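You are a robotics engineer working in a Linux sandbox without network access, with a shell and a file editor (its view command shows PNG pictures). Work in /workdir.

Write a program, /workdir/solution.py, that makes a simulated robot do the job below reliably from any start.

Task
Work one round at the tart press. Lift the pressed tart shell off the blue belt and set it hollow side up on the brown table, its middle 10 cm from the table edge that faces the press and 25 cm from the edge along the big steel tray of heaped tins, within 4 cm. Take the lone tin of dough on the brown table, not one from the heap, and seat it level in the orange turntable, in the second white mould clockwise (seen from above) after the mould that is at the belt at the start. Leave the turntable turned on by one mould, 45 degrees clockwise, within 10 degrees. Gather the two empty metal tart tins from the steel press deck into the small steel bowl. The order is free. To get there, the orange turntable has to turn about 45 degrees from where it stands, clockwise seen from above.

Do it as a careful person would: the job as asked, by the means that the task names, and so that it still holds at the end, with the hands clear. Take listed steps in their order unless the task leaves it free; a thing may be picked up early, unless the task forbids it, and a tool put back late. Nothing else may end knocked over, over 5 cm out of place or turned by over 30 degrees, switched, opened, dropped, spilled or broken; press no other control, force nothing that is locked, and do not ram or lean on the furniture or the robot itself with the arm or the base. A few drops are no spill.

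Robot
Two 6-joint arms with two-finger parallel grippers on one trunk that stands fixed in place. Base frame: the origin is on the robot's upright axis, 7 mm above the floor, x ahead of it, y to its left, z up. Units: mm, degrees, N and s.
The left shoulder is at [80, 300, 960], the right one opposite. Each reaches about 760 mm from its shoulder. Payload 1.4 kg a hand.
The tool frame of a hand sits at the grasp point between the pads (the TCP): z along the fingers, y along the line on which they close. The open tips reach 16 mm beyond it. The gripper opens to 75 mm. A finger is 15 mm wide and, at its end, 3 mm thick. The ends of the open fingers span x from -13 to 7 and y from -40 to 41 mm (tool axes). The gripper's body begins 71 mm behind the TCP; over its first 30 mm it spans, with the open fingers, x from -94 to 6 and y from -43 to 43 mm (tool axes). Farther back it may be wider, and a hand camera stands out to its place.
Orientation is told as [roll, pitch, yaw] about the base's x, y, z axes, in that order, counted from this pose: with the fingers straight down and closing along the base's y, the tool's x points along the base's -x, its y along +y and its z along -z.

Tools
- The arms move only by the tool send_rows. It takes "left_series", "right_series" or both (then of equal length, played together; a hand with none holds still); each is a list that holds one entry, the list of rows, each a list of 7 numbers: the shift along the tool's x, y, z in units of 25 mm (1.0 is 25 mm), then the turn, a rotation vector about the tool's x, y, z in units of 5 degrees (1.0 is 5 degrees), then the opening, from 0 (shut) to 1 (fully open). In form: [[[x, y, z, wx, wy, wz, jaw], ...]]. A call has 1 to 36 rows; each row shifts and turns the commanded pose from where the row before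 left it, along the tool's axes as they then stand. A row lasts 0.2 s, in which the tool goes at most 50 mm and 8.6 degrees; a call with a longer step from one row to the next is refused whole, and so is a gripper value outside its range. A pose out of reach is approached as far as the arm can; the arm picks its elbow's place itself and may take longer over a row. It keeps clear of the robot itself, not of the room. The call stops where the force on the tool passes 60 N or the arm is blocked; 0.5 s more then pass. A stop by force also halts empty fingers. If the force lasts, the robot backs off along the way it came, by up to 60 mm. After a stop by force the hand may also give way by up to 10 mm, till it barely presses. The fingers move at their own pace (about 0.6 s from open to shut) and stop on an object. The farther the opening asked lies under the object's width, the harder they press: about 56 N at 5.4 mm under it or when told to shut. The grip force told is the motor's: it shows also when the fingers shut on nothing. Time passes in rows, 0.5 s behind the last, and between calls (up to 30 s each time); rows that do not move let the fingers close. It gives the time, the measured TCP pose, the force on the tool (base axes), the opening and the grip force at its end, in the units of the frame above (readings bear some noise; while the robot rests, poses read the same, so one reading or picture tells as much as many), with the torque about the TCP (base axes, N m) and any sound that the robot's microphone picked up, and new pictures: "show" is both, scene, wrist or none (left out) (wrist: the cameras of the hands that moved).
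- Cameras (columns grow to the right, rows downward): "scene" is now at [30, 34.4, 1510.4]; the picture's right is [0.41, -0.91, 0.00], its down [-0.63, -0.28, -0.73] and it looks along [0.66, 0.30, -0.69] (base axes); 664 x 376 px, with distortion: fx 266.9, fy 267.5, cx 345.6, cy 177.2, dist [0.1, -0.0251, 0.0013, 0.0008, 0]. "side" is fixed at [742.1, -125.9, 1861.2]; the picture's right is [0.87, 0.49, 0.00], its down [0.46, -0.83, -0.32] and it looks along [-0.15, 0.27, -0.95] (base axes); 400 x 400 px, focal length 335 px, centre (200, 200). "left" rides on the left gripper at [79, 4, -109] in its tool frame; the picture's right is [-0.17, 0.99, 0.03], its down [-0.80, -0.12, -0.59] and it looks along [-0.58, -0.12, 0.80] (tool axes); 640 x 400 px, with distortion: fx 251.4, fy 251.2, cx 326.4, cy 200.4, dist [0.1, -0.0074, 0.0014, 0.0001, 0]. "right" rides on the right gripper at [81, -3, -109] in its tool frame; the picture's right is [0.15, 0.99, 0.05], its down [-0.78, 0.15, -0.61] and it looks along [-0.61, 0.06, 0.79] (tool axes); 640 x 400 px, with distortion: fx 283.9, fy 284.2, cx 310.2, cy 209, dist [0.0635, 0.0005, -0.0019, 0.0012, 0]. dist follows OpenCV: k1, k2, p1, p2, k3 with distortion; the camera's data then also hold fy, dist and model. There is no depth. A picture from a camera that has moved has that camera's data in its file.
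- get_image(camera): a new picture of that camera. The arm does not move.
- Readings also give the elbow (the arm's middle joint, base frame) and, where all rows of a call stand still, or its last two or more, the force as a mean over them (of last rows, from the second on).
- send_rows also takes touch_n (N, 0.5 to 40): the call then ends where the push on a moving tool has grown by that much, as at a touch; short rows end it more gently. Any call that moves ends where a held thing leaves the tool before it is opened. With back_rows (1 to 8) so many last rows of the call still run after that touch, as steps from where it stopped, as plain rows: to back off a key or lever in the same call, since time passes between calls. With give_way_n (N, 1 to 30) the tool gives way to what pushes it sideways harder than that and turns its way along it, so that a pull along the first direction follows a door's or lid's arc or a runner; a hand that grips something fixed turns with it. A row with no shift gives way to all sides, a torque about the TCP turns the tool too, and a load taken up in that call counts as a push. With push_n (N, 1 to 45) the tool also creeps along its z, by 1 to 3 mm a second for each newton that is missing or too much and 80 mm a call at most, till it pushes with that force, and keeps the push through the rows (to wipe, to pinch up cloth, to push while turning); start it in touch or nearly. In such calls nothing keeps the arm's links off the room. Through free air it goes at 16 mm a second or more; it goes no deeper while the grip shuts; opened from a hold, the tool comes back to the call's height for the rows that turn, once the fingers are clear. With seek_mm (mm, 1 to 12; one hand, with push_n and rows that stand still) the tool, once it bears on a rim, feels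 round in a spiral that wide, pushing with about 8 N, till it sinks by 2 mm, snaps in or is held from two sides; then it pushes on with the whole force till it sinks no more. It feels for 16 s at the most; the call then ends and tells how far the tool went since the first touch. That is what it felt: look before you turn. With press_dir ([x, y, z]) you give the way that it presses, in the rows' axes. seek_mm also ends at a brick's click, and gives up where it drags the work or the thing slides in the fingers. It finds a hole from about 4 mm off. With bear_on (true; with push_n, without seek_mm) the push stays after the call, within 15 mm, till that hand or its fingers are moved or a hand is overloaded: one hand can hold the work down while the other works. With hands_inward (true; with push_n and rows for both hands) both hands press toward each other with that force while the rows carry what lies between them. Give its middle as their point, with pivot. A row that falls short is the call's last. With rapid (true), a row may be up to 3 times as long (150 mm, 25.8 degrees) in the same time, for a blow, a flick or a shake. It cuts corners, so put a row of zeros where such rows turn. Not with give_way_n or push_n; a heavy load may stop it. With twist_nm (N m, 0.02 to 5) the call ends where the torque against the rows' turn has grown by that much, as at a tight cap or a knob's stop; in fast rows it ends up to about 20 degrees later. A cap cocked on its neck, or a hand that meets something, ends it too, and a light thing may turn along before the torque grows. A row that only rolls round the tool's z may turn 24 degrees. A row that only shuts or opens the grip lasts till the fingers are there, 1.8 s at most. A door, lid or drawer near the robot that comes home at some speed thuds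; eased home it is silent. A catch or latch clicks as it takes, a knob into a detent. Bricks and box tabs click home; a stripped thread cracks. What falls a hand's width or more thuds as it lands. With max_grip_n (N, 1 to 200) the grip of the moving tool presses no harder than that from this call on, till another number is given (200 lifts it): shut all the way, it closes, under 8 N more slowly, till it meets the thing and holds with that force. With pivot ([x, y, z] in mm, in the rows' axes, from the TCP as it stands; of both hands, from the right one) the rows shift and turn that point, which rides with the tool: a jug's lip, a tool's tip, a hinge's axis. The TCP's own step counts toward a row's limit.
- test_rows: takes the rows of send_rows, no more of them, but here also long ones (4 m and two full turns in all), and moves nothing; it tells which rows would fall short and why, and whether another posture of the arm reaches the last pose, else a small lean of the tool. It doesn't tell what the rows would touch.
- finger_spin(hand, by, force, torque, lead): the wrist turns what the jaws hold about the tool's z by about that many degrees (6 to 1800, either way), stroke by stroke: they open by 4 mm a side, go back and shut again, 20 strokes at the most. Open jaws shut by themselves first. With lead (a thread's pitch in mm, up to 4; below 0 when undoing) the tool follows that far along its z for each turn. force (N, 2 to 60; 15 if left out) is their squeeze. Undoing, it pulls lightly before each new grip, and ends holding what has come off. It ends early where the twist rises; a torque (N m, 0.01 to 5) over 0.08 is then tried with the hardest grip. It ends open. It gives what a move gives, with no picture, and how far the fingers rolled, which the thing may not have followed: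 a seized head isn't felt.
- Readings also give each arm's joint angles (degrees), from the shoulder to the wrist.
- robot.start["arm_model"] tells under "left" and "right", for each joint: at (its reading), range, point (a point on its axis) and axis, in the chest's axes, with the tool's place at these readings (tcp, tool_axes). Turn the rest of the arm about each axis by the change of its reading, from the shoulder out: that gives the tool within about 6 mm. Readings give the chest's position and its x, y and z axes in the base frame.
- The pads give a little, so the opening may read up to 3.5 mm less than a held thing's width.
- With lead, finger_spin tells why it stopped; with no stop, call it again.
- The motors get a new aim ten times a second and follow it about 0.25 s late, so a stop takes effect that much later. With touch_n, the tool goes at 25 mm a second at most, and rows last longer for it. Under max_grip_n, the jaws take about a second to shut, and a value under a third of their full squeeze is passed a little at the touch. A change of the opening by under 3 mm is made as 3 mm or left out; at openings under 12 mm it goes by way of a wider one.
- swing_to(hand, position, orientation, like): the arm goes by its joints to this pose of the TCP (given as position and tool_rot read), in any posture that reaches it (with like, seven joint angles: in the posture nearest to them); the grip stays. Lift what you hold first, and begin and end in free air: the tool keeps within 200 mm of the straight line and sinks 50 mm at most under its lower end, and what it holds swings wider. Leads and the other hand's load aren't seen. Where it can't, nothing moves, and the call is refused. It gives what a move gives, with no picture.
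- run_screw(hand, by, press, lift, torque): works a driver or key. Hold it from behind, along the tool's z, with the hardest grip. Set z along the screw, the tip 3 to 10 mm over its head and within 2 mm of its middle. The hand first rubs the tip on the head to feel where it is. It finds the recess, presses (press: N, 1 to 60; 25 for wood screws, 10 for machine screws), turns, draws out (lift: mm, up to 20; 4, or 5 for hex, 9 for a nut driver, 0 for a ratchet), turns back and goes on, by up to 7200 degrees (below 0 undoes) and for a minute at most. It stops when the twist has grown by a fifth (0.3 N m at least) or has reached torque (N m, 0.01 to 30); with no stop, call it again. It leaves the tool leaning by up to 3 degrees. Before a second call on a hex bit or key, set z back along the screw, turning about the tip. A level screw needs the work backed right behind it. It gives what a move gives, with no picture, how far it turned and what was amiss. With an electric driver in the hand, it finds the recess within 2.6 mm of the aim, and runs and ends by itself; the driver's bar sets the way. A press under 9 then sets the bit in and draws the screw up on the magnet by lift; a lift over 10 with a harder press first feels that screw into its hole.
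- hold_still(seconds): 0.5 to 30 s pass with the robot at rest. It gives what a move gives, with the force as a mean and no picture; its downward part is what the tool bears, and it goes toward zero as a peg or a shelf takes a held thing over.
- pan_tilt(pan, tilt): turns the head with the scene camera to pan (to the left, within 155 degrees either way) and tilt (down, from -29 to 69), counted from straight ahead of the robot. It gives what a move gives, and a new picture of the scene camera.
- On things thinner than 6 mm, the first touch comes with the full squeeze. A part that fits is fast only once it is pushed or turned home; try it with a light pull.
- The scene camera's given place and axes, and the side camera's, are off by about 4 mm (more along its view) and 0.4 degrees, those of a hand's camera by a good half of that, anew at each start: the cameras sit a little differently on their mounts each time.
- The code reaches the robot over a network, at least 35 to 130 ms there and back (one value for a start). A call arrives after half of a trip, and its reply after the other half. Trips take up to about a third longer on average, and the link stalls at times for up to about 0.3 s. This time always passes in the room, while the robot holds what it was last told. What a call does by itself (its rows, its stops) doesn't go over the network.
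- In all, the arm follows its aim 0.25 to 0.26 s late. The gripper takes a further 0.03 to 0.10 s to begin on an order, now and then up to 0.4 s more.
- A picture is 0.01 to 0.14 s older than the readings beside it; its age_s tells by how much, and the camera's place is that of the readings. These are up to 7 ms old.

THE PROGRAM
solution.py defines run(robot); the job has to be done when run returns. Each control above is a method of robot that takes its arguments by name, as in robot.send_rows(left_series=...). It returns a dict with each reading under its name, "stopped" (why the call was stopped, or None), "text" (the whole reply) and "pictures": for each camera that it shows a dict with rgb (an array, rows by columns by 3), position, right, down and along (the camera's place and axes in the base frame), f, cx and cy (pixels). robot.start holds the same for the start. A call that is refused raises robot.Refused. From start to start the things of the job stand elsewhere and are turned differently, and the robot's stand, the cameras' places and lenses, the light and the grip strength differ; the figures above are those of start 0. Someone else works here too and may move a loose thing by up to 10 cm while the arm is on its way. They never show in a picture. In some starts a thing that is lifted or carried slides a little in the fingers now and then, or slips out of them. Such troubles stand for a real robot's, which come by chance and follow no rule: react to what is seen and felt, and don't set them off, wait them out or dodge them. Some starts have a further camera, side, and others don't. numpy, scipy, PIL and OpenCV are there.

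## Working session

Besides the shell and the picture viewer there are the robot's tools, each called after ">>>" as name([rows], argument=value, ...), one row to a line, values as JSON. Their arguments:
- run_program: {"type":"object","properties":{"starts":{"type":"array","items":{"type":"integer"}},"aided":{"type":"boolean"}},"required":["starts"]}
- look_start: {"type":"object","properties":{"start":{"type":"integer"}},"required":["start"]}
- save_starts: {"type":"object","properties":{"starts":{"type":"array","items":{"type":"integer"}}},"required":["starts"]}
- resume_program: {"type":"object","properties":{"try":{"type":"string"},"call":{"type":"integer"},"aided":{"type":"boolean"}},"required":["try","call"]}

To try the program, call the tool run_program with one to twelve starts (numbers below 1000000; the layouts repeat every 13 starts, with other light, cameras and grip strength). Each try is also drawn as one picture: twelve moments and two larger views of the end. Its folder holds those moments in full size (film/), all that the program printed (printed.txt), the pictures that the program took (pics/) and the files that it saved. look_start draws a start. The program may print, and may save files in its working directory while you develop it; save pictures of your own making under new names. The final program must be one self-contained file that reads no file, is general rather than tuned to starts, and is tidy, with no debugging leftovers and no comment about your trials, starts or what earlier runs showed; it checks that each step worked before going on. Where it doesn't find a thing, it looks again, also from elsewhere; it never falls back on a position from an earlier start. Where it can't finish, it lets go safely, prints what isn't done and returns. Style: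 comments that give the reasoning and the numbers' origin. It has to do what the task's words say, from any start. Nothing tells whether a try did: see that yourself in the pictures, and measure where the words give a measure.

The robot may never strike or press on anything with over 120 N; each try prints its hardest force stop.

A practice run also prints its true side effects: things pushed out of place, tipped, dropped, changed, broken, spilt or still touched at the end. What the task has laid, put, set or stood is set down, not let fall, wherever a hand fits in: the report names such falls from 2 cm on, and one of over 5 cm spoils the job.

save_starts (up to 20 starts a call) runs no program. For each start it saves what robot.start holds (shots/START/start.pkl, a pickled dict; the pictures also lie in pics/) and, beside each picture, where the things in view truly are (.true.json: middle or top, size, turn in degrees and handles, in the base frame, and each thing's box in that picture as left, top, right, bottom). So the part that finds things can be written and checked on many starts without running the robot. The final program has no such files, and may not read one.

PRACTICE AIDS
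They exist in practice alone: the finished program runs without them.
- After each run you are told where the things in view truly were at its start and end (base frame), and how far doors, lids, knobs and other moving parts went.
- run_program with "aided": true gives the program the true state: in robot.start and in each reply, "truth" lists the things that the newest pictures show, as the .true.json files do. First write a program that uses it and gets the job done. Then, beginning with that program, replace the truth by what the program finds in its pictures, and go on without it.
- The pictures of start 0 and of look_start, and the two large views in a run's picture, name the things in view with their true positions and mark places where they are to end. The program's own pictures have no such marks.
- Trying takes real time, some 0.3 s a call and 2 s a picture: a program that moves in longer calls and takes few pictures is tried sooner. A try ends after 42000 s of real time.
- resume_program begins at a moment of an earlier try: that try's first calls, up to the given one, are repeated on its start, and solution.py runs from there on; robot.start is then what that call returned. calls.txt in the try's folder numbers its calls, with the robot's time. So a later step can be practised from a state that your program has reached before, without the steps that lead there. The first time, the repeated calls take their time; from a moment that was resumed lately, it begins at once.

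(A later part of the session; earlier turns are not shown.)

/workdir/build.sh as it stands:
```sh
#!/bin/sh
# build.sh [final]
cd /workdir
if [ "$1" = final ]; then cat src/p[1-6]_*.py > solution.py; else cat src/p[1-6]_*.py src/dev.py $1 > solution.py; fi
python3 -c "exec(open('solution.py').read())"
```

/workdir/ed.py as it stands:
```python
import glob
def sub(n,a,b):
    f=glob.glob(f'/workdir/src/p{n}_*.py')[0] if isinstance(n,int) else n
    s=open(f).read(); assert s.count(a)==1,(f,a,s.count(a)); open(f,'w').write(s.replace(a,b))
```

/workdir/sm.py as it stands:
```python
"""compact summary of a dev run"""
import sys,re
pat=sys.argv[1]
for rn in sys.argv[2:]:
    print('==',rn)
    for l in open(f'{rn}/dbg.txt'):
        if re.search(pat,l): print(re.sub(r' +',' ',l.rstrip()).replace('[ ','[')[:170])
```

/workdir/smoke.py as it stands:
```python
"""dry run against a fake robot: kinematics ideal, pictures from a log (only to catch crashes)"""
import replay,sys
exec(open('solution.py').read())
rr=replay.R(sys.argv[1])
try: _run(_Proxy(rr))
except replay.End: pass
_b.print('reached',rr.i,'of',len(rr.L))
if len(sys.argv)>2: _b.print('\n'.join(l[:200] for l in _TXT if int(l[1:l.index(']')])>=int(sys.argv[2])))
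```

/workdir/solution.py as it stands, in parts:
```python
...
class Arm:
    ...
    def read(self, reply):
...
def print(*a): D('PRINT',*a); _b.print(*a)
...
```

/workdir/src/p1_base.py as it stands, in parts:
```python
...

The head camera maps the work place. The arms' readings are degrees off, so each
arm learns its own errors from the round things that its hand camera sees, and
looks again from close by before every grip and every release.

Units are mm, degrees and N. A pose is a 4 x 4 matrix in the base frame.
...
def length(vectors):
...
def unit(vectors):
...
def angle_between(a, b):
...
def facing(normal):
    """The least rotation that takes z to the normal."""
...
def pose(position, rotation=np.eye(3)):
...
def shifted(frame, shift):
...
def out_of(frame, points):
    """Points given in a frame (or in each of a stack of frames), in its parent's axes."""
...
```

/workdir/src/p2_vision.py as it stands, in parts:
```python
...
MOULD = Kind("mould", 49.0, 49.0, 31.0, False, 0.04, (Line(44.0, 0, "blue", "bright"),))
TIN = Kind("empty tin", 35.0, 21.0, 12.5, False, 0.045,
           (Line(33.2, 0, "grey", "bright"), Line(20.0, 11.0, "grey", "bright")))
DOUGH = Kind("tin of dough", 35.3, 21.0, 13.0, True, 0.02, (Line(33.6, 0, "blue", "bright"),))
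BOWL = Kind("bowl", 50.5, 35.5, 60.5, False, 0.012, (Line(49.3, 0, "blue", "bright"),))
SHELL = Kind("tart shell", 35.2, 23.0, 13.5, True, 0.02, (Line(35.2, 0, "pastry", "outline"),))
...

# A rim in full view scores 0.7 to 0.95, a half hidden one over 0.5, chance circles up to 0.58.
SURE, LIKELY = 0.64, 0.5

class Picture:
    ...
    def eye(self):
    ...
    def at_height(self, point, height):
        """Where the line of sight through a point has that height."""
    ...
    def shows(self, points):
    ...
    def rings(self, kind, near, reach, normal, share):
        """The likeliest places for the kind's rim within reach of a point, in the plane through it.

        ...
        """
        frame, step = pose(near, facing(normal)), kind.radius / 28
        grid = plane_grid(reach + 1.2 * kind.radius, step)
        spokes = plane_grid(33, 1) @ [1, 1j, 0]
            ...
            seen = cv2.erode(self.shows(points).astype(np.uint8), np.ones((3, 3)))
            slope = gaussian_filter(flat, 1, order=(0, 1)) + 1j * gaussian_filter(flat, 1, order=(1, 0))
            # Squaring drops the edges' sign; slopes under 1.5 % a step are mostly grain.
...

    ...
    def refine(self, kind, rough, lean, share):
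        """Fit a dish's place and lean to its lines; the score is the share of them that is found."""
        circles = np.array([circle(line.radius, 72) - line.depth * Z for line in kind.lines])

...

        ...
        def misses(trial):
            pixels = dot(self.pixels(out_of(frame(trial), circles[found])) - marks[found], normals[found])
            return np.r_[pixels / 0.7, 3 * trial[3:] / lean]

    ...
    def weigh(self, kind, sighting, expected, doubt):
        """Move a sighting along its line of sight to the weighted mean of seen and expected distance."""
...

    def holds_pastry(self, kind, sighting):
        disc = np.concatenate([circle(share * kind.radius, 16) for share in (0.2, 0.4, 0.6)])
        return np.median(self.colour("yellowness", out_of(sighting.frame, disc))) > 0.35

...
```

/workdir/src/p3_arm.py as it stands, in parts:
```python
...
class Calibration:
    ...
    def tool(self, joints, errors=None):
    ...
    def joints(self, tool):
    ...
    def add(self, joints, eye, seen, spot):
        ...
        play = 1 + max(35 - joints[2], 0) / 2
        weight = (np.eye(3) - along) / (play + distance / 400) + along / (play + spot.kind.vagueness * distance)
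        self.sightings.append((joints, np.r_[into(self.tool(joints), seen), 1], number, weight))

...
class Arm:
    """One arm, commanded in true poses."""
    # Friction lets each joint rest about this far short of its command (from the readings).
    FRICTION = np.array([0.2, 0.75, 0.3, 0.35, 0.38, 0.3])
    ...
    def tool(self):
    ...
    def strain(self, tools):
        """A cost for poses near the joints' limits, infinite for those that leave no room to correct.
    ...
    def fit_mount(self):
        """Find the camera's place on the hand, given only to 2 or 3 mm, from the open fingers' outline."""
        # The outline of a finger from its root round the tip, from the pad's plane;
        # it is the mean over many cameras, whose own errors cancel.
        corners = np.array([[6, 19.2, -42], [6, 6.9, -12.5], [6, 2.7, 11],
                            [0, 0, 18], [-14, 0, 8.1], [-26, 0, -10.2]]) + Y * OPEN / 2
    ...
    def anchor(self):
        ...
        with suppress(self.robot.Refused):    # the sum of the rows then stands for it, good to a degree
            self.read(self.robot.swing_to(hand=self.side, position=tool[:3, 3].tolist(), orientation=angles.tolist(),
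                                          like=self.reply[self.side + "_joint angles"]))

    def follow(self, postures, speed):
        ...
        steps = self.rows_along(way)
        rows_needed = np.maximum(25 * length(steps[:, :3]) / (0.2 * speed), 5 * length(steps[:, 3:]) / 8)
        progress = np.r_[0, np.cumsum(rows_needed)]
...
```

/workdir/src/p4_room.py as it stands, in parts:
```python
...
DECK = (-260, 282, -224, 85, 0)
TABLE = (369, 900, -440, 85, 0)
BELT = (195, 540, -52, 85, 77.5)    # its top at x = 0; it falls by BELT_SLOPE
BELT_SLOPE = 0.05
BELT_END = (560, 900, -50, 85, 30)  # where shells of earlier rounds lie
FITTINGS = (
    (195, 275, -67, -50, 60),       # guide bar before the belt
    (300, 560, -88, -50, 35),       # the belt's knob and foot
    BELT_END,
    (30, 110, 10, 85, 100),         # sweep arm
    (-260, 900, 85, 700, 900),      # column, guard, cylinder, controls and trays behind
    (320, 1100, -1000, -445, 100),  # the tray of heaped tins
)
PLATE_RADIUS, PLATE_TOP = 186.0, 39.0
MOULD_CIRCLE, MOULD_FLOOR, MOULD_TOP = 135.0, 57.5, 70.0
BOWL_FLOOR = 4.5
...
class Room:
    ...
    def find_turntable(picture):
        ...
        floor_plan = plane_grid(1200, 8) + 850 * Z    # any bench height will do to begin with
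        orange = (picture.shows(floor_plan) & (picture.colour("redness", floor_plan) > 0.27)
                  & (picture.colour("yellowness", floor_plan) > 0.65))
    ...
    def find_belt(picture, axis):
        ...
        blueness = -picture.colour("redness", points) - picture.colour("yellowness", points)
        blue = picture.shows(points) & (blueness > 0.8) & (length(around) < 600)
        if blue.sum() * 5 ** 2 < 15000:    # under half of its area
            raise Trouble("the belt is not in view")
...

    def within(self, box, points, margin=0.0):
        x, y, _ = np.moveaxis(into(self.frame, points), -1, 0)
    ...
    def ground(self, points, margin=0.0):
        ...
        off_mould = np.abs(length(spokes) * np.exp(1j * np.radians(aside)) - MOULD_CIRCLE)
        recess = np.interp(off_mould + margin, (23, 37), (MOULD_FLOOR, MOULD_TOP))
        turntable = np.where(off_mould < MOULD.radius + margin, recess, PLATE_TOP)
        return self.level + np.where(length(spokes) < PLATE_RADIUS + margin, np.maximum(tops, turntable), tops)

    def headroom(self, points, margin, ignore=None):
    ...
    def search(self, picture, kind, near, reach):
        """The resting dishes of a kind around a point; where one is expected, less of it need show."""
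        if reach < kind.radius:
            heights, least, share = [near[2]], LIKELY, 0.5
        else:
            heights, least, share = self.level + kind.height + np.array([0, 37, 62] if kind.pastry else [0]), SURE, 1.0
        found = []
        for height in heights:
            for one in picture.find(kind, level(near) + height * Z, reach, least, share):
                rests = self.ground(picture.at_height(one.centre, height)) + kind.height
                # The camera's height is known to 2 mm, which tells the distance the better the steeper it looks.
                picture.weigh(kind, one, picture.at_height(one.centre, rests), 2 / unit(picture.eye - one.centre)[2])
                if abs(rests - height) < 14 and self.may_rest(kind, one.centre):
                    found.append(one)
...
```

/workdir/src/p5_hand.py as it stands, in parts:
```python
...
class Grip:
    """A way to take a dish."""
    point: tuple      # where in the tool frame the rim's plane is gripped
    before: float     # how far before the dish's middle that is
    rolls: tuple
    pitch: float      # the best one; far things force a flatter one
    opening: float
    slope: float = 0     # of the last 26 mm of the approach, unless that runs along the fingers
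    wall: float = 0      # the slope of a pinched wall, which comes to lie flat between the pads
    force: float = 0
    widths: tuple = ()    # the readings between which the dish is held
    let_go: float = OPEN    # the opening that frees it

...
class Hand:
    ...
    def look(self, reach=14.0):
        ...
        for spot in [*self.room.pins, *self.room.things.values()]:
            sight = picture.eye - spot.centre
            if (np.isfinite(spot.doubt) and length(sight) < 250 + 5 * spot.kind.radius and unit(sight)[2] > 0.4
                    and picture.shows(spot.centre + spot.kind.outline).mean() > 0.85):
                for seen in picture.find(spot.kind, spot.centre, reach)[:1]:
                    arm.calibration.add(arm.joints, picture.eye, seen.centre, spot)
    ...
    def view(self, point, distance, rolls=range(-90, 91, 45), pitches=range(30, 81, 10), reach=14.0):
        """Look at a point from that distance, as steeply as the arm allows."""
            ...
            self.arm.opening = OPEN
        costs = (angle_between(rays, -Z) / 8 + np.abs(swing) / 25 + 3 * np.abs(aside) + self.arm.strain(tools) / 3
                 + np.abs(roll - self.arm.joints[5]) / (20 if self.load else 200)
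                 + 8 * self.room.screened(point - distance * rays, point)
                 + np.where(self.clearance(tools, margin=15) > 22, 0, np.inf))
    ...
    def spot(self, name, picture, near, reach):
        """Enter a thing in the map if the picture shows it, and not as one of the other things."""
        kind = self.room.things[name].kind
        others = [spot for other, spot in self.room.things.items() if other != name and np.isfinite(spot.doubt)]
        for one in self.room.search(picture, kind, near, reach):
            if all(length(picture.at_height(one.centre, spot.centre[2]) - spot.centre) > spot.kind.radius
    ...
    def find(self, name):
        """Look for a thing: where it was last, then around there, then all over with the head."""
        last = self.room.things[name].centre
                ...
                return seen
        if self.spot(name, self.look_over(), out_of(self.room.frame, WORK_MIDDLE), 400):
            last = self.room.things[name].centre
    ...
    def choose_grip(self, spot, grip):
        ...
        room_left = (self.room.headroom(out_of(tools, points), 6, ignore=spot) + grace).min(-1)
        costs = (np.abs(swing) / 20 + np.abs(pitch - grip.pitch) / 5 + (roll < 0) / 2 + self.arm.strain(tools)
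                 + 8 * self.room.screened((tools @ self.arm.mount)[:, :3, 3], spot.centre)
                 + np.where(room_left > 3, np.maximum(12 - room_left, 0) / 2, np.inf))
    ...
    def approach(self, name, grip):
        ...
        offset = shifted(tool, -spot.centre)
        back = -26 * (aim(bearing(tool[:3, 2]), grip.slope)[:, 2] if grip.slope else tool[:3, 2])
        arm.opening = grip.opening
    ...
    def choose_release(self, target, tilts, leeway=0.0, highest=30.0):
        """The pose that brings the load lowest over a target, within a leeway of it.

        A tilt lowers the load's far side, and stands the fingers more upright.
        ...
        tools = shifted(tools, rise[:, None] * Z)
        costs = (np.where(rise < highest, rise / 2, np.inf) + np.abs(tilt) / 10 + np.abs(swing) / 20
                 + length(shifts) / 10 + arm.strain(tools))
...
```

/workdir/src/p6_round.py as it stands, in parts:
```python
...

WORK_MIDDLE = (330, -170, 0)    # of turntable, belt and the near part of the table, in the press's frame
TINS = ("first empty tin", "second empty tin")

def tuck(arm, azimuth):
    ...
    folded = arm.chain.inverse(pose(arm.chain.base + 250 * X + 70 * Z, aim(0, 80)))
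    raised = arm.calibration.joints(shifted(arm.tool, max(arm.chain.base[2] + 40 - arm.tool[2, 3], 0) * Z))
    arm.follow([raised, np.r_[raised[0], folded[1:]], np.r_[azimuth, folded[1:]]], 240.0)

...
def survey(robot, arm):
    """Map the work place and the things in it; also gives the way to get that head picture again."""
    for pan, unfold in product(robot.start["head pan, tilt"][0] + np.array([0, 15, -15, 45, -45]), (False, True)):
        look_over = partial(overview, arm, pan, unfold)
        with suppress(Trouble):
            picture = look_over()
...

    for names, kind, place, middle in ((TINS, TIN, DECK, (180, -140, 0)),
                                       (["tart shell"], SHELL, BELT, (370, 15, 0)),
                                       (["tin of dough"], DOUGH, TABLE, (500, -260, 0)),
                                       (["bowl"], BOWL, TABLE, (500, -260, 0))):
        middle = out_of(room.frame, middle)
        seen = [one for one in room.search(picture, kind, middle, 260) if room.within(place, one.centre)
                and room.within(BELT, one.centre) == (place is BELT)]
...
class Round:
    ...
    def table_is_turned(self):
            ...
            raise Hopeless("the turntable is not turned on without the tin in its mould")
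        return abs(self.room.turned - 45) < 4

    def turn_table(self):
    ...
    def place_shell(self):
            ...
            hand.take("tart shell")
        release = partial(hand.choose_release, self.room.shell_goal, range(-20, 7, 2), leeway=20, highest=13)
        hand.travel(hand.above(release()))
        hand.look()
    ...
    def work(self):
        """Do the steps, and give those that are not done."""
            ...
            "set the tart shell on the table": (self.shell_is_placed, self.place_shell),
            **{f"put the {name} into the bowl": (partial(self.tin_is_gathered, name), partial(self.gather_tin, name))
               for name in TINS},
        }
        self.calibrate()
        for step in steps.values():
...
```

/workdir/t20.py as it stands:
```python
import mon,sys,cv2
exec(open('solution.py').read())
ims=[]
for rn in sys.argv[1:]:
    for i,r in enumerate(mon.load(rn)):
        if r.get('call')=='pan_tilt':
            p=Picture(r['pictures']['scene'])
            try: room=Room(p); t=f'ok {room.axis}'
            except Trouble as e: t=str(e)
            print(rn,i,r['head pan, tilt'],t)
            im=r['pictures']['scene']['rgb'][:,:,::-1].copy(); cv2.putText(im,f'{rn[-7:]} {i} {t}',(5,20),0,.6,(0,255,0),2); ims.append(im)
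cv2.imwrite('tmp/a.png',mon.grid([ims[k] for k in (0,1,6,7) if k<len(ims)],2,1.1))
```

>>> run_program(starts=[20,21,22], aided=true)

```text
start 20: the program ran to its end; ended at 136 s after 79 calls; force stops 0; side effects: none; picture: runs/015_start20/film.png
truly, at the start (base frame, mm): tart shell middle [806.0, 235.0, 857.0], turned -135.0 degrees; brown table top [763.0, -74.0, 792.0], turned -135.0 degrees; tin of dough middle [692.0, 67.0, 799.0], turned -58.0 degrees; front mould top [450.0, 405.0, 849.0], turned -135.0 degrees; orange turntable middle [540.0, 506.0, 833.0], turned to -0.0 degrees (shut 0.0, open 360.0); browned tart tin middle [537.0, 265.0, 799.0], turned -135.0 degrees; small steel bowl middle [681.0, -99.0, 822.0], turned -53.0 degrees; browned tart tin middle [637.0, 276.0, 799.0], turned -60.0 degrees; tin of dough middle [437.0, -298.0, 840.0], turned -104.0 degrees; tin of dough middle [381.0, -321.0, 825.0], turned 50.0 degrees; tin of dough middle [408.0, -269.0, 820.0], turned -54.0 degrees; tin of dough middle [378.0, -287.0, 804.0], turned -173.0 degrees; tin of dough middle [417.0, -360.0, 824.0], turned 90.0 degrees; tin of dough middle [452.0, -304.0, 815.0], turned 7.0 degrees; tin of dough middle [426.0, -350.0, 804.0], turned -142.0 degrees; tin of dough middle [330.0, -294.0, 809.0], turned 120.0 degrees
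truly, at the end (base frame, mm): tart shell middle [806.0, 235.0, 857.0], turned -135.0 degrees; brown table top [763.0, -74.0, 792.0], turned -135.0 degrees; tin of dough middle [450.0, 406.0, 856.0], turned -29.0 degrees; front mould top [450.0, 405.0, 849.0], turned -135.0 degrees; orange turntable middle [540.0, 506.0, 833.0], turned to -0.0 degrees (shut 0.0, open 360.0); browned tart tin middle [537.0, 265.0, 799.0], turned -135.0 degrees; small steel bowl middle [681.0, -99.0, 822.0], turned -53.0 degrees; browned tart tin middle [637.0, 276.0, 799.0], turned -60.0 degrees; tin of dough middle [437.0, -298.0, 840.0], turned -104.0 degrees; tin of dough middle [381.0, -321.0, 825.0], turned 50.0 degrees; tin of dough middle [408.0, -269.0, 820.0], turned -54.0 degrees; tin of dough middle [378.0, -287.0, 804.0], turned -173.0 degrees; tin of dough middle [417.0, -360.0, 824.0], turned 90.0 degrees; tin of dough middle [452.0, -304.0, 815.0], turned 7.0 degrees; tin of dough middle [426.0, -350.0, 804.0], turned -142.0 degrees; tin of dough middle [330.0, -294.0, 809.0], turned 120.0 degrees
truly, parts that move: orange turntable turns from 0 (shut) to 360 (open) degrees: -0 at the start, -0 to -0 on the way, -0 at the end; third ejector pin slides from 0 (shut) to 14 (open) mm: -0 at the start, -0 to -0 on the way, -0 at the end
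Trouble: the tin of dough does not show where it was.
The round is done.

start 21: the program ran to its end; ended at 110 s after 61 calls; force stops 0; side effects: none; picture: runs/015_start21/film.png
truly, at the start (base frame, mm): tart shell middle [816.0, 228.0, 875.0], turned -146.0 degrees; brown table top [753.0, -81.0, 810.0], turned -139.0 degrees; tin of dough middle [679.0, 54.0, 817.0], turned -83.0 degrees; front mould top [475.0, 420.0, 867.0], turned -139.0 degrees; orange turntable middle [572.0, 514.0, 850.0], turned to -0.0 degrees (shut 0.0, open 360.0); browned tart tin middle [552.0, 273.0, 816.0], turned -139.0 degrees; small steel bowl middle [659.0, -163.0, 840.0], turned 148.0 degrees; browned tart tin middle [653.0, 277.0, 816.0], turned -64.0 degrees; tin of dough middle [354.0, -299.0, 843.0], turned 46.0 degrees; tin of dough middle [305.0, -268.0, 827.0], turned 116.0 degrees; tin of dough middle [281.0, -249.0, 831.0], turned -80.0 degrees; tin of dough middle [294.0, -324.0, 808.0], turned -1.0 degrees; tin of dough middle [353.0, -266.0, 822.0], turned -177.0 degrees; tin of dough middle [387.0, -341.0, 842.0], turned 86.0 degrees; tin of dough middle [340.0, -381.0, 837.0], turned 134.0 degrees; tin of dough middle [316.0, -201.0, 851.0], turned 171.0 degrees
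truly, at the end (base frame, mm): tart shell middle [816.0, 228.0, 875.0], turned -146.0 degrees; brown table top [753.0, -81.0, 810.0], turned -139.0 degrees; tin of dough middle [476.0, 421.0, 874.0], turned -35.0 degrees; front mould top [475.0, 420.0, 867.0], turned -139.0 degrees; orange turntable middle [572.0, 514.0, 850.0], turned to 0.0 degrees (shut 0.0, open 360.0); browned tart tin middle [552.0, 273.0, 816.0], turned -139.0 degrees; small steel bowl middle [659.0, -163.0, 840.0], turned 148.0 degrees; browned tart tin middle [653.0, 277.0, 816.0], turned -64.0 degrees; tin of dough middle [354.0, -299.0, 843.0], turned 46.0 degrees; tin of dough middle [305.0, -268.0, 827.0], turned 116.0 degrees; tin of dough middle [281.0, -249.0, 831.0], turned -80.0 degrees; tin of dough middle [294.0, -324.0, 808.0], turned -1.0 degrees; tin of dough middle [353.0, -266.0, 822.0], turned -177.0 degrees; tin of dough middle [300.0, -322.0, 793.0], turned 65.0 degrees; tin of dough middle [387.0, -341.0, 842.0], turned 86.0 degrees; tin of dough middle [340.0, -381.0, 837.0], turned 134.0 degrees
truly, parts that move: orange turntable turns from 0 (shut) to 360 (open) degrees: -0 at the start, -0 to -0 on the way, 0 at the end; third ejector pin slides from 0 (shut) to 14 (open) mm: -0 at the start, -0 to -0 on the way, -0 at the end
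Trouble: the tin of dough does not show where it was.
The round is done.

start 22: the program ran to its end; ended at 153 s after 88 calls; force stops 0; side effects: none; picture: runs/015_start22/film.png
truly, at the start (base frame, mm): tart shell middle [773.0, 305.0, 859.0], turned -131.0 degrees; brown table top [758.0, 16.0, 794.0], turned -128.0 degrees; tin of dough middle [670.0, 131.0, 801.0], turned 170.0 degrees; front mould top [391.0, 456.0, 851.0], turned -128.0 degrees; orange turntable middle [469.0, 566.0, 835.0], turned to -0.0 degrees (shut 0.0, open 360.0); browned tart tin middle [472.0, 344.0, 801.0], turned -129.0 degrees; small steel bowl middle [672.0, -34.0, 824.0], turned -146.0 degrees; browned tart tin middle [609.0, 336.0, 801.0], turned 51.0 degrees; tin of dough middle [406.0, -273.0, 827.0], turned 57.0 degrees; tin of dough middle [446.0, -308.0, 826.0], turned 97.0 degrees; tin of dough middle [408.0, -357.0, 821.0], turned 145.0 degrees; tin of dough middle [409.0, -357.0, 806.0], turned -127.0 degrees; tin of dough middle [454.0, -297.0, 806.0], turned -135.0 degrees; tin of dough middle [459.0, -244.0, 841.0], turned -98.0 degrees; tin of dough middle [353.0, -252.0, 811.0], turned 127.0 degrees; tin of dough middle [399.0, -240.0, 806.0], turned -166.0 degrees
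truly, at the end (base frame, mm): tart shell middle [773.0, 305.0, 859.0], turned -131.0 degrees; brown table top [758.0, 16.0, 794.0], turned -128.0 degrees; tin of dough middle [393.0, 456.0, 858.0], turned -138.0 degrees; front mould top [391.0, 456.0, 851.0], turned -128.0 degrees; orange turntable middle [469.0, 566.0, 835.0], turned to -0.0 degrees (shut 0.0, open 360.0); browned tart tin middle [472.0, 344.0, 801.0], turned -129.0 degrees; small steel bowl middle [672.0, -34.0, 824.0], turned -146.0 degrees; browned tart tin middle [609.0, 336.0, 801.0], turned 51.0 degrees; tin of dough middle [406.0, -273.0, 827.0], turned 57.0 degrees; tin of dough middle [446.0, -308.0, 826.0], turned 97.0 degrees; tin of dough middle [408.0, -357.0, 821.0], turned 145.0 degrees; tin of dough middle [409.0, -357.0, 806.0], turned -127.0 degrees; tin of dough middle [454.0, -297.0, 806.0], turned -135.0 degrees; tin of dough middle [459.0, -244.0, 841.0], turned -98.0 degrees; tin of dough middle [353.0, -252.0, 811.0], turned 127.0 degrees; tin of dough middle [399.0, -240.0, 806.0], turned -166.0 degrees
truly, parts that move: orange turntable turns from 0 (shut) to 360 (open) degrees: -0 at the start, -0 to -0 on the way, -0 at the end; third ejector pin slides from 0 (shut) to 14 (open) mm: -0 at the start, -0 to -0 on the way, -0 at the end
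Trouble: the tin of dough does not show where it was.
The round is done.
```

```bash
cd /workdir && python3 sm.py 'PRINT|spot tin of dough (130|15 NONE)|grip tin|land|jaws \(0' runs/015_start2* | cut -c1-100
```

```text
== runs/015_start20
[18] grip tin of dough at [361. -229.9 15.6] pitch 22 swing -0 roll 87 elbow 83
[25] land 1 [-1.1 -1. -0.8] F [-3.6 2.9 3.7]
[29] grip tin of dough at [458.5 -188.2 16.8] pitch 33 swing -10 roll 94 elbow 26
[41] land 3 [5.3 -1.9 9.9] F [3.3 -2.1 3.5]
[45] grip tin of dough at [438.6 -206.8 15.3] pitch 27 swing 0 roll -1 elbow 37
[51] spot tin of dough 15 NONE true-est [-5.8 1.2 3.5] tilt 0
[51] PRINT Trouble: the tin of dough does not show where it was.
[56] grip tin of dough at [438.4 -205.7 15.3] pitch 27 swing 0 roll -1 elbow 36
[62] spot tin of dough 15 NONE true-est [-1.7 -2.6 3.5] tilt 0
[63] land 1 [-0.1 -0.7 1.9] F [-9.3 3.9 1. ]
[64] jaws (0, 10) 67.20 6.40
[73] land 3 [-1.4 -0.1 -1.9] F [-1.5 -1.4 -2.3]
[79] PRINT The round is done.
== runs/015_start21
[18] grip tin of dough at [363.2 -245.1 15.6] pitch 22 swing -0 roll 89 elbow 89
[24] land 1 [-1.5 1. -0.8] F [-3. 1.5 2.5]
[28] grip tin of dough at [473.1 -188.6 14. ] pitch 19 swing -10 roll 6 elbow 28
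[33] spot tin of dough 15 NONE true-est [-13. -5.7 -5.1] tilt 0
[33] PRINT Trouble: the tin of dough does not show where it was.
[38] grip tin of dough at [473.3 -188.4 14. ] pitch 19 swing -10 roll 6 elbow 27
[43] spot tin of dough 15 NONE true-est [-12.9 -6.2 -5.1] tilt 0
[44] land 1 [-0. 0.1 1.2] F [-11.4 3.6 2.4]
[45] jaws (0, 10) 68.40 12.80
[53] land 2 [-0.8 -0.9 -2.2] F [0.8 0.5 0.5]
[61] PRINT The round is done.
== runs/015_start22
[18] grip tin of dough at [369.2 -239.1 15.6] pitch 22 swing -0 roll 87 elbow 98
[25] land 1 [-1.8 -0.1 -1.1] F [-2.1 0.9 2.8]
[29] spot tin of dough 15 NONE true-est [47.8 -15. -3. ] tilt 0
[29] spot tin of dough 130 [526.1 -171.2 11.9] s 0.93 lean 1 el 41 true-est [-0.6 -4.5 -1.9] tilt 0
[29] grip tin of dough at [502.6 -175.6 16.8] pitch 33 swing -10 roll 94 elbow 31
[38] land 3 [3.5 -1.7 7. ] F [3.5 -0.6 1.6]
[42] grip tin of dough at [480.4 -186.5 17. ] pitch 35 swing -10 roll 94 elbow 45
[51] land 3 [3.4 -1.7 7. ] F [-8.9 3. 3.4]
[55] grip tin of dough at [460.1 -200.3 16.2] pitch 33 swing 0 roll -0 elbow 44
[61] spot tin of dough 15 NONE true-est [-0.7 -9.2 -3. ] tilt 0
[61] PRINT Trouble: the tin of dough does not show where it was.
[66] grip tin of dough at [459.6 -199.7 16.2] pitch 33 swing 0 roll -0 elbow 44
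[72] spot tin of dough 15 NONE true-est [-0.8 -9.4 -3. ] tilt 0
[73] land 1 [-0.5 -0.7 1.2] F [-8.8 1.4 1.5]
[74] jaws (0, 10) 67.00 9.20
[82] land 2 [-0.6 -1.5 -1.5] F [2.3 0.5 -3.4]
[88] PRINT The round is done.
```

```bash
cd /workdir; ./build.sh final; awk 'length>110{print FILENAME":"FNR": "length}' src/p*.py | wc -l; awk 'length>118{print FILENAME":"FNR": "$0}' src/p*.py; python3 -m pyflakes solution.py 2>&1 | head; python3 - <<'EOF'
import re
s=open('/workdir/solution.py').read()
names=set(re.findall(r'def (\w+)',s))|set(re.findall(r'\b([A-Z_]{3,})\b',s))|set(re.findall(r'self\.(\w+)',s))
print([n for n in names if len(re.findall(r'\b'+n+r'\b',s))<2])
print(len(s.split('\n')))
EOF
```

```text
14
src/p4_room.py:156:             heights, least, share = self.level + kind.height + np.array([0, 37, 62] if kind.pastry else [0]), SURE, 1.0
python3.13: No module named pyflakes
[]
1414
```

```bash
cd /workdir && cat > tmp/e.py <<'EOF'
from ed import sub
sub(1,'''The head camera maps the work place. The arms' readings are degrees off, so each
arm learns its own errors from the round things that its hand camera sees, and
looks again from close by before every grip and every release.
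''','''The head camera maps the work place, and the left arm does the work. Its readings
are degrees off, so it learns its own errors from the round things that its hand
camera sees, and looks again from close by before every grip and every release.
Each step is repeated until a picture shows it done.
''')
sub(2,'''# A rim in full view scores 0.7 to 0.95, a half hidden one over 0.5, chance circles up to 0.58.
''','''# A score is about the share of a rim that shows as a clean edge. Clutter can feign half
# a circle, so that much is enough only where the rim is expected anyway.
''')
sub(2,'''            slope = gaussian_filter(flat, 1, order=(0, 1))''','''            slope = gaussian_filter(flat, 1, order=(0, 1))''')
sub(2,'''        frame, step = pose(near, facing(normal)), kind.radius / 28
''','''        frame, step = pose(near, facing(normal)), kind.radius / 28    # about a pixel of a close picture
''')
sub(2,'''        """Fit a dish's place and lean to its lines; the score is the share of them that is found."""''',
'''        """Fit a dish's place and lean to its lines, in ever narrower bands; gives the share that is found."""''')
sub(2,'''            return np.r_[pixels / 0.7, 3 * trial[3:] / lean]''','''            return np.r_[pixels / 0.7, 3 * trial[3:] / lean]    # a mark is good to 0.7 pixels''')
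sub(2,'''    def holds_pastry(self, kind, sighting):
''','''    def holds_pastry(self, kind, sighting):
        """Pastry is over twice as green as blue, metal and plastic are even; the limit lies halfway."""
''')
sub(3,'''    # Friction lets each joint rest about this far short of its command (from the readings).''','''    # Friction lets each joint rest about this many degrees short of its command.''')
sub(3,'''        # The outline of a finger from its root round the tip, from the pad's plane;
        # it is the mean over many cameras, whose own errors cancel.
''','''        # The measured outline of a finger from its root round the tip, counted from the pad's plane.
''')
sub(3,'''            self.read(self.robot.swing_to(hand=self.side, position=tool[:3, 3].tolist(), orientation=angles.tolist(),
                                          like=self.reply[self.side + "_joint angles"]))''','''            self.read(self.robot.swing_to(hand=self.side, like=self.reply[self.side + "_joint angles"],
                                          position=tool[:3, 3].tolist(), orientation=angles.tolist()))''')
sub(3,'''        rows_needed = np.maximum(''','''        # A row lasts 0.2 s and may turn by 8.6 degrees; its units are 25 mm and 5 degrees.
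        rows_needed = np.maximum(''')
sub(3,'''        weight = (np.eye(3) - along) / (play + distance / 400) + along / (play + spot.kind.vagueness * distance)
''','''        weight = ((np.eye(3) - along) / (play + distance / 400)
                  + along / (play + spot.kind.vagueness * distance))
''')
sub(4,'''TABLE = (369, 900, -440, 85, 0)
''','''FREE_DECK = (80, 282, -224, -55, 0)     # the corner that turntable and belt leave open
TABLE = (369, 900, -440, 85, 0)
FREE_TABLE = (369, 630, -440, -88, 0)   # its open part within the arm's reach
WORK_AREA = (30, 630, -440, 85, 0)      # all that things are carried over
''')
sub(4,'''BELT = (195, 540, -52, 85, 77.5)    # its''','''BELT = (195, 540, -52, 85, 77.5)        # its''')
sub(4,'''BELT_END = (560, 900, -50, 85, 30)  # where shells of earlier rounds lie''','''BELT_END = (560, 900, -50, 85, 30)      # where shells lie that the belt has run off''')
sub(4,'''    (195, 275, -67, -50, 60),       # guide bar before the belt
    (300, 560, -88, -50, 35),       # the belt's knob and foot
    BELT_END,
    (30, 110, 10, 85, 100),         # sweep arm
    (-260, 900, 85, 700, 900),      # column, guard, cylinder, controls and trays behind
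    (320, 1100, -1000, -445, 100),  # the tray of heaped tins
''','''    BELT_END,
    (195, 275, -67, -50, 60),           # guide bar before the belt
    (300, 560, -88, -50, 35),           # the belt's knob and foot
    (30, 110, 10, 85, 100),             # sweep arm
    (-260, 900, 85, 700, 900),          # column, guard, cylinder, controls and trays behind
    (320, 1100, -1000, -445, 100),      # the tray of heaped tins
''')
sub(4,'''        orange = (picture.shows''','''        # Orange has a third more red than green, and twice as much green as blue.
        orange = (picture.shows''')
sub(4,'''        blue = picture.shows(points) & (blueness > 0.8) & (length(around) < 600)
''','''        blue = picture.shows(points) & (blueness > 0.8) & (length(around) < 600)    # twice as blue as red
''')
sub(4,'''    def within(self, box, points, margin=0.0):''','''    def middle(self, box):
        return out_of(self.frame, [(box[0] + box[1]) / 2, (box[2] + box[3]) / 2, 0])

    def within(self, box, points, margin=0.0):''')
sub(4,'''        recess = np.interp(off_mould + margin, (23, 37), (MOULD_FLOOR, MOULD_TOP))
        turntable = np.where(off_mould < MOULD.radius + margin, recess, PLATE_TOP)
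        return self.level + np.where(length(spokes) < PLATE_RADIUS + margin, np.maximum(tops, turntable), tops)
''','''        recess = np.interp(off_mould + margin, (TIN.foot + 2, TIN.radius + 2), (MOULD_FLOOR, MOULD_TOP))
        turntable = np.maximum(tops, np.where(off_mould < MOULD.radius + margin, recess, PLATE_TOP))
        return self.level + np.where(length(spokes) < PLATE_RADIUS + margin, turntable, tops)
''')
sub(4,'''        if reach < kind.radius:
            heights, least, share = [near[2]], LIKELY, 0.5
        else:
            heights, least, share = self.level + kind.height + np.array([0, 37, 62] if kind.pastry else [0]), SURE, 1.0
''','''        if reach < kind.radius:
            heights, least, share = [near[2]], LIKELY, 0.5
        else:    # the belt is about as high as the moulds' floors
            grounds = np.array([0, PLATE_TOP, MOULD_FLOOR + 4] if kind.pastry else [0])
            heights, least, share = self.level + grounds + kind.height, SURE, 1.0
''')
sub(4,'''                # The camera's height is known to 2 mm, which tells the distance the better the steeper it looks.
                picture.weigh(kind, one, picture.at_height(one.centre, rests), 2 / unit(picture.eye - one.centre)[2])
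''','''                # The camera's height, known to 2 mm, tells the distance the better the steeper it looks.
                steepness = unit(picture.eye - one.centre)[2]
                picture.weigh(kind, one, picture.at_height(one.centre, rests), doubt=2 / steepness)
''')
sub(5,'''    point: tuple      # where in the tool frame the rim's plane is gripped
    before: float     # how far before the dish's middle that is
    rolls: tuple
    pitch: float      # the best one; far things force a flatter one
    opening: float
    slope: float = 0     # of the last 26 mm of the approach, unless that runs along the fingers
    wall: float = 0      # the slope of a pinched wall, which comes to lie flat between the pads
    force: float = 0
    widths: tuple = ()    # the readings between which the dish is held
''','''    point: tuple            # where in the tool frame the rim's plane is gripped
    before: float           # how far before the dish's middle that is
    rolls: tuple
    pitch: float            # the best one; far things force a flatter one
    opening: float
    slope: float = 0        # of the last stretch of the approach, unless that runs along the fingers
    wall: float = 0         # the slope of a pinched wall, which comes to lie flat between the pads
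    force: float = 0
    widths: tuple = ()      # the readings between which the dish is held
''')
sub(5,'out_of(self.room.frame, WORK_MIDDLE)','self.room.middle(WORK_AREA)')
sub(5,'''            sight = picture.eye - spot.centre
            if (np.isfinite(spot.doubt) and length(sight) < 250 + 5 * spot.kind.radius and unit(sight)[2] > 0.4
                    and picture.shows(spot.centre + spot.kind.outline).mean() > 0.85):
''','''            # It has to be some 20 pixels across, not too flat an ellipse, and nearly all in view.
            sight = picture.eye - spot.centre
            if (np.isfinite(spot.doubt) and length(sight) < 250 + 5 * spot.kind.radius
                    and unit(sight)[2] > 0.4 and picture.shows(spot.centre + spot.kind.outline).mean() > 0.85):
''')
sub(5,'''        costs = (angle_between(rays, -Z) / 8 + np.abs(swing) / 25 + 3 * np.abs(aside) + self.arm.strain(tools) / 3
                 + np.abs(roll - self.arm.joints[5]) / (20 if self.load else 200)
''','''        # One unit of cost is worth 8 degrees of steepness; a load is not to be rolled over.
        costs = (angle_between(rays, -Z) / 8 + np.abs(swing) / 25 + 3 * np.abs(aside)
                 + np.abs(roll - self.arm.joints[5]) / (20 if self.load else 200) + self.arm.strain(tools) / 3
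''')
sub(5,'''        kind = self.room.things[name].kind
        others = [spot for other, spot in self.room.things.items() if other != name and np.isfinite(spot.doubt)]
''','''        things, kind = self.room.things, self.room.things[name].kind
        others = [spot for other, spot in things.items() if other != name and np.isfinite(spot.doubt)]
''')
sub(5,'''        """Look for a thing: where it was last, then around there, then all over with the head."""''','''        """Look for a thing: where it was last, then as far as it may have been moved, then all over."""''')
sub(5,'''        costs = (np.abs(swing) / 20 + np.abs(pitch - grip.pitch) / 5 + (roll < 0) / 2 + self.arm.strain(tools)
''','''        # One unit of cost is worth 5 degrees off the best pitch, or 2 mm less room.
        costs = (np.abs(swing) / 20 + np.abs(pitch - grip.pitch) / 5 + (roll < 0) / 2 + self.arm.strain(tools)
''')
sub(5,'''        back = -26 * (''','''        # From 26 mm back, the fingertips are well clear of the rim and hide little of it.
        back = -26 * (''')
sub(5,'''        """The pose that brings the load lowest over a target, within a leeway of it.
''','''        """The pose that brings the load lowest over a target, within a leeway of it and not too high.
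''')
sub(5,'''        costs = (np.where(rise < highest''','''        # One unit of cost is worth 2 mm of height.
        costs = (np.where(rise < highest''')
sub(6,'''WORK_MIDDLE = (330, -170, 0)    # of turntable, belt and the near part of the table, in the press's frame
''','')
sub(6,'''    raised = arm.calibration.joints(shifted(arm.tool, max(arm.chain.base[2] + 40 - arm.tool[2, 3], 0) * Z))
''','''    raised = arm.calibration.joints(shifted(arm.tool, max(arm.chain.base[2] + 40 - arm.tool[2, 3], 0) * Z))
''')
sub(6,'''    for pan, unfold in product(robot.start["head pan, tilt"][0] + np.array([0, 15, -15, 45, -45]), (False, True)):
        look_over = partial(overview, arm, pan, unfold)
''','''    for aside, unfold in product((0, 15, -15, 45, -45), (False, True)):
        look_over = partial(overview, arm, robot.start["head pan, tilt"][0] + aside, unfold)
''')
sub(6,'''    for names, kind, place, middle in ((TINS, TIN, DECK, (180, -140, 0)),
                                       (["tart shell"], SHELL, BELT, (370, 15, 0)),
                                       (["tin of dough"], DOUGH, TABLE, (500, -260, 0)),
                                       (["bowl"], BOWL, TABLE, (500, -260, 0))):
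        middle = out_of(room.frame, middle)
''','''    for names, kind, place, free_part in ((TINS, TIN, DECK, FREE_DECK),
                                          (["tart shell"], SHELL, BELT, BELT),
                                          (["tin of dough"], DOUGH, TABLE, FREE_TABLE),
                                          (["bowl"], BOWL, TABLE, FREE_TABLE)):
        middle = room.middle(free_part)
''')
sub(6,'''        release = partial(hand.choose_release, self.room.shell_goal, range(-20, 7, 2), leeway=20, highest=13)
''','''        # Half of the 40 mm allowed may go for reach; a tin's height too high, it would lie on something.
        release = partial(hand.choose_release, self.room.shell_goal, range(-20, 7, 2), leeway=20, highest=13)
''')
sub(6,'''            **{f"put the {name} into the bowl": (partial(self.tin_is_gathered, name), partial(self.gather_tin, name))
               for name in TINS},
        }
''','''        }
        for name in TINS:
            steps[f"put the {name} into the bowl"] = (partial(self.tin_is_gathered, name),
                                                      partial(self.gather_tin, name))
''')
sub(6,'''        return abs(self.room.turned - 45) < 4
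''','''        return abs(self.room.turned - 45) < 4    # well within the 10 degrees allowed
''')
EOF
python3 - <<'EOF'
import sys; sys.path.insert(0,'/workdir')
exec(open('/workdir/tmp/e.py').read())
EOF
awk 'length>110{print FILENAME":"FNR": "length}' src/p*.py; ./build.sh && python3 smoke.py runs/013_start21 | tail -3; python3 t20.py runs/012_* 2>&1 | tail -8 | cut -c1-220
```

```text
src/p5_hand.py:84: 111
src/p5_hand.py:232: 111
src/p6_round.py:167: 112
src/p6_round.py:191: 113
Trouble: the tart shell is not between the fingers.
Trouble: the tart shell does not show where it was.
reached 182 of 183
runs/012_start10 3 [24.9, 48.1] ok [533.3 520.2 788.8]
runs/012_start2 3 [25.1, 48.0] ok [427.5 633.1 784.1]
runs/012_start3 3 [11.3, 47.9] ok [517.3 512.5 806.3]
runs/012_start4 3 [32.7, 48.0] ok [489.8 525.6 819.4]
runs/012_start6 3 [14.8, 48.0] ok [473.8 570.2 806.5]
runs/012_start9 3 [32.5, 48.0] ok [471.2 570.1 799.7]
```

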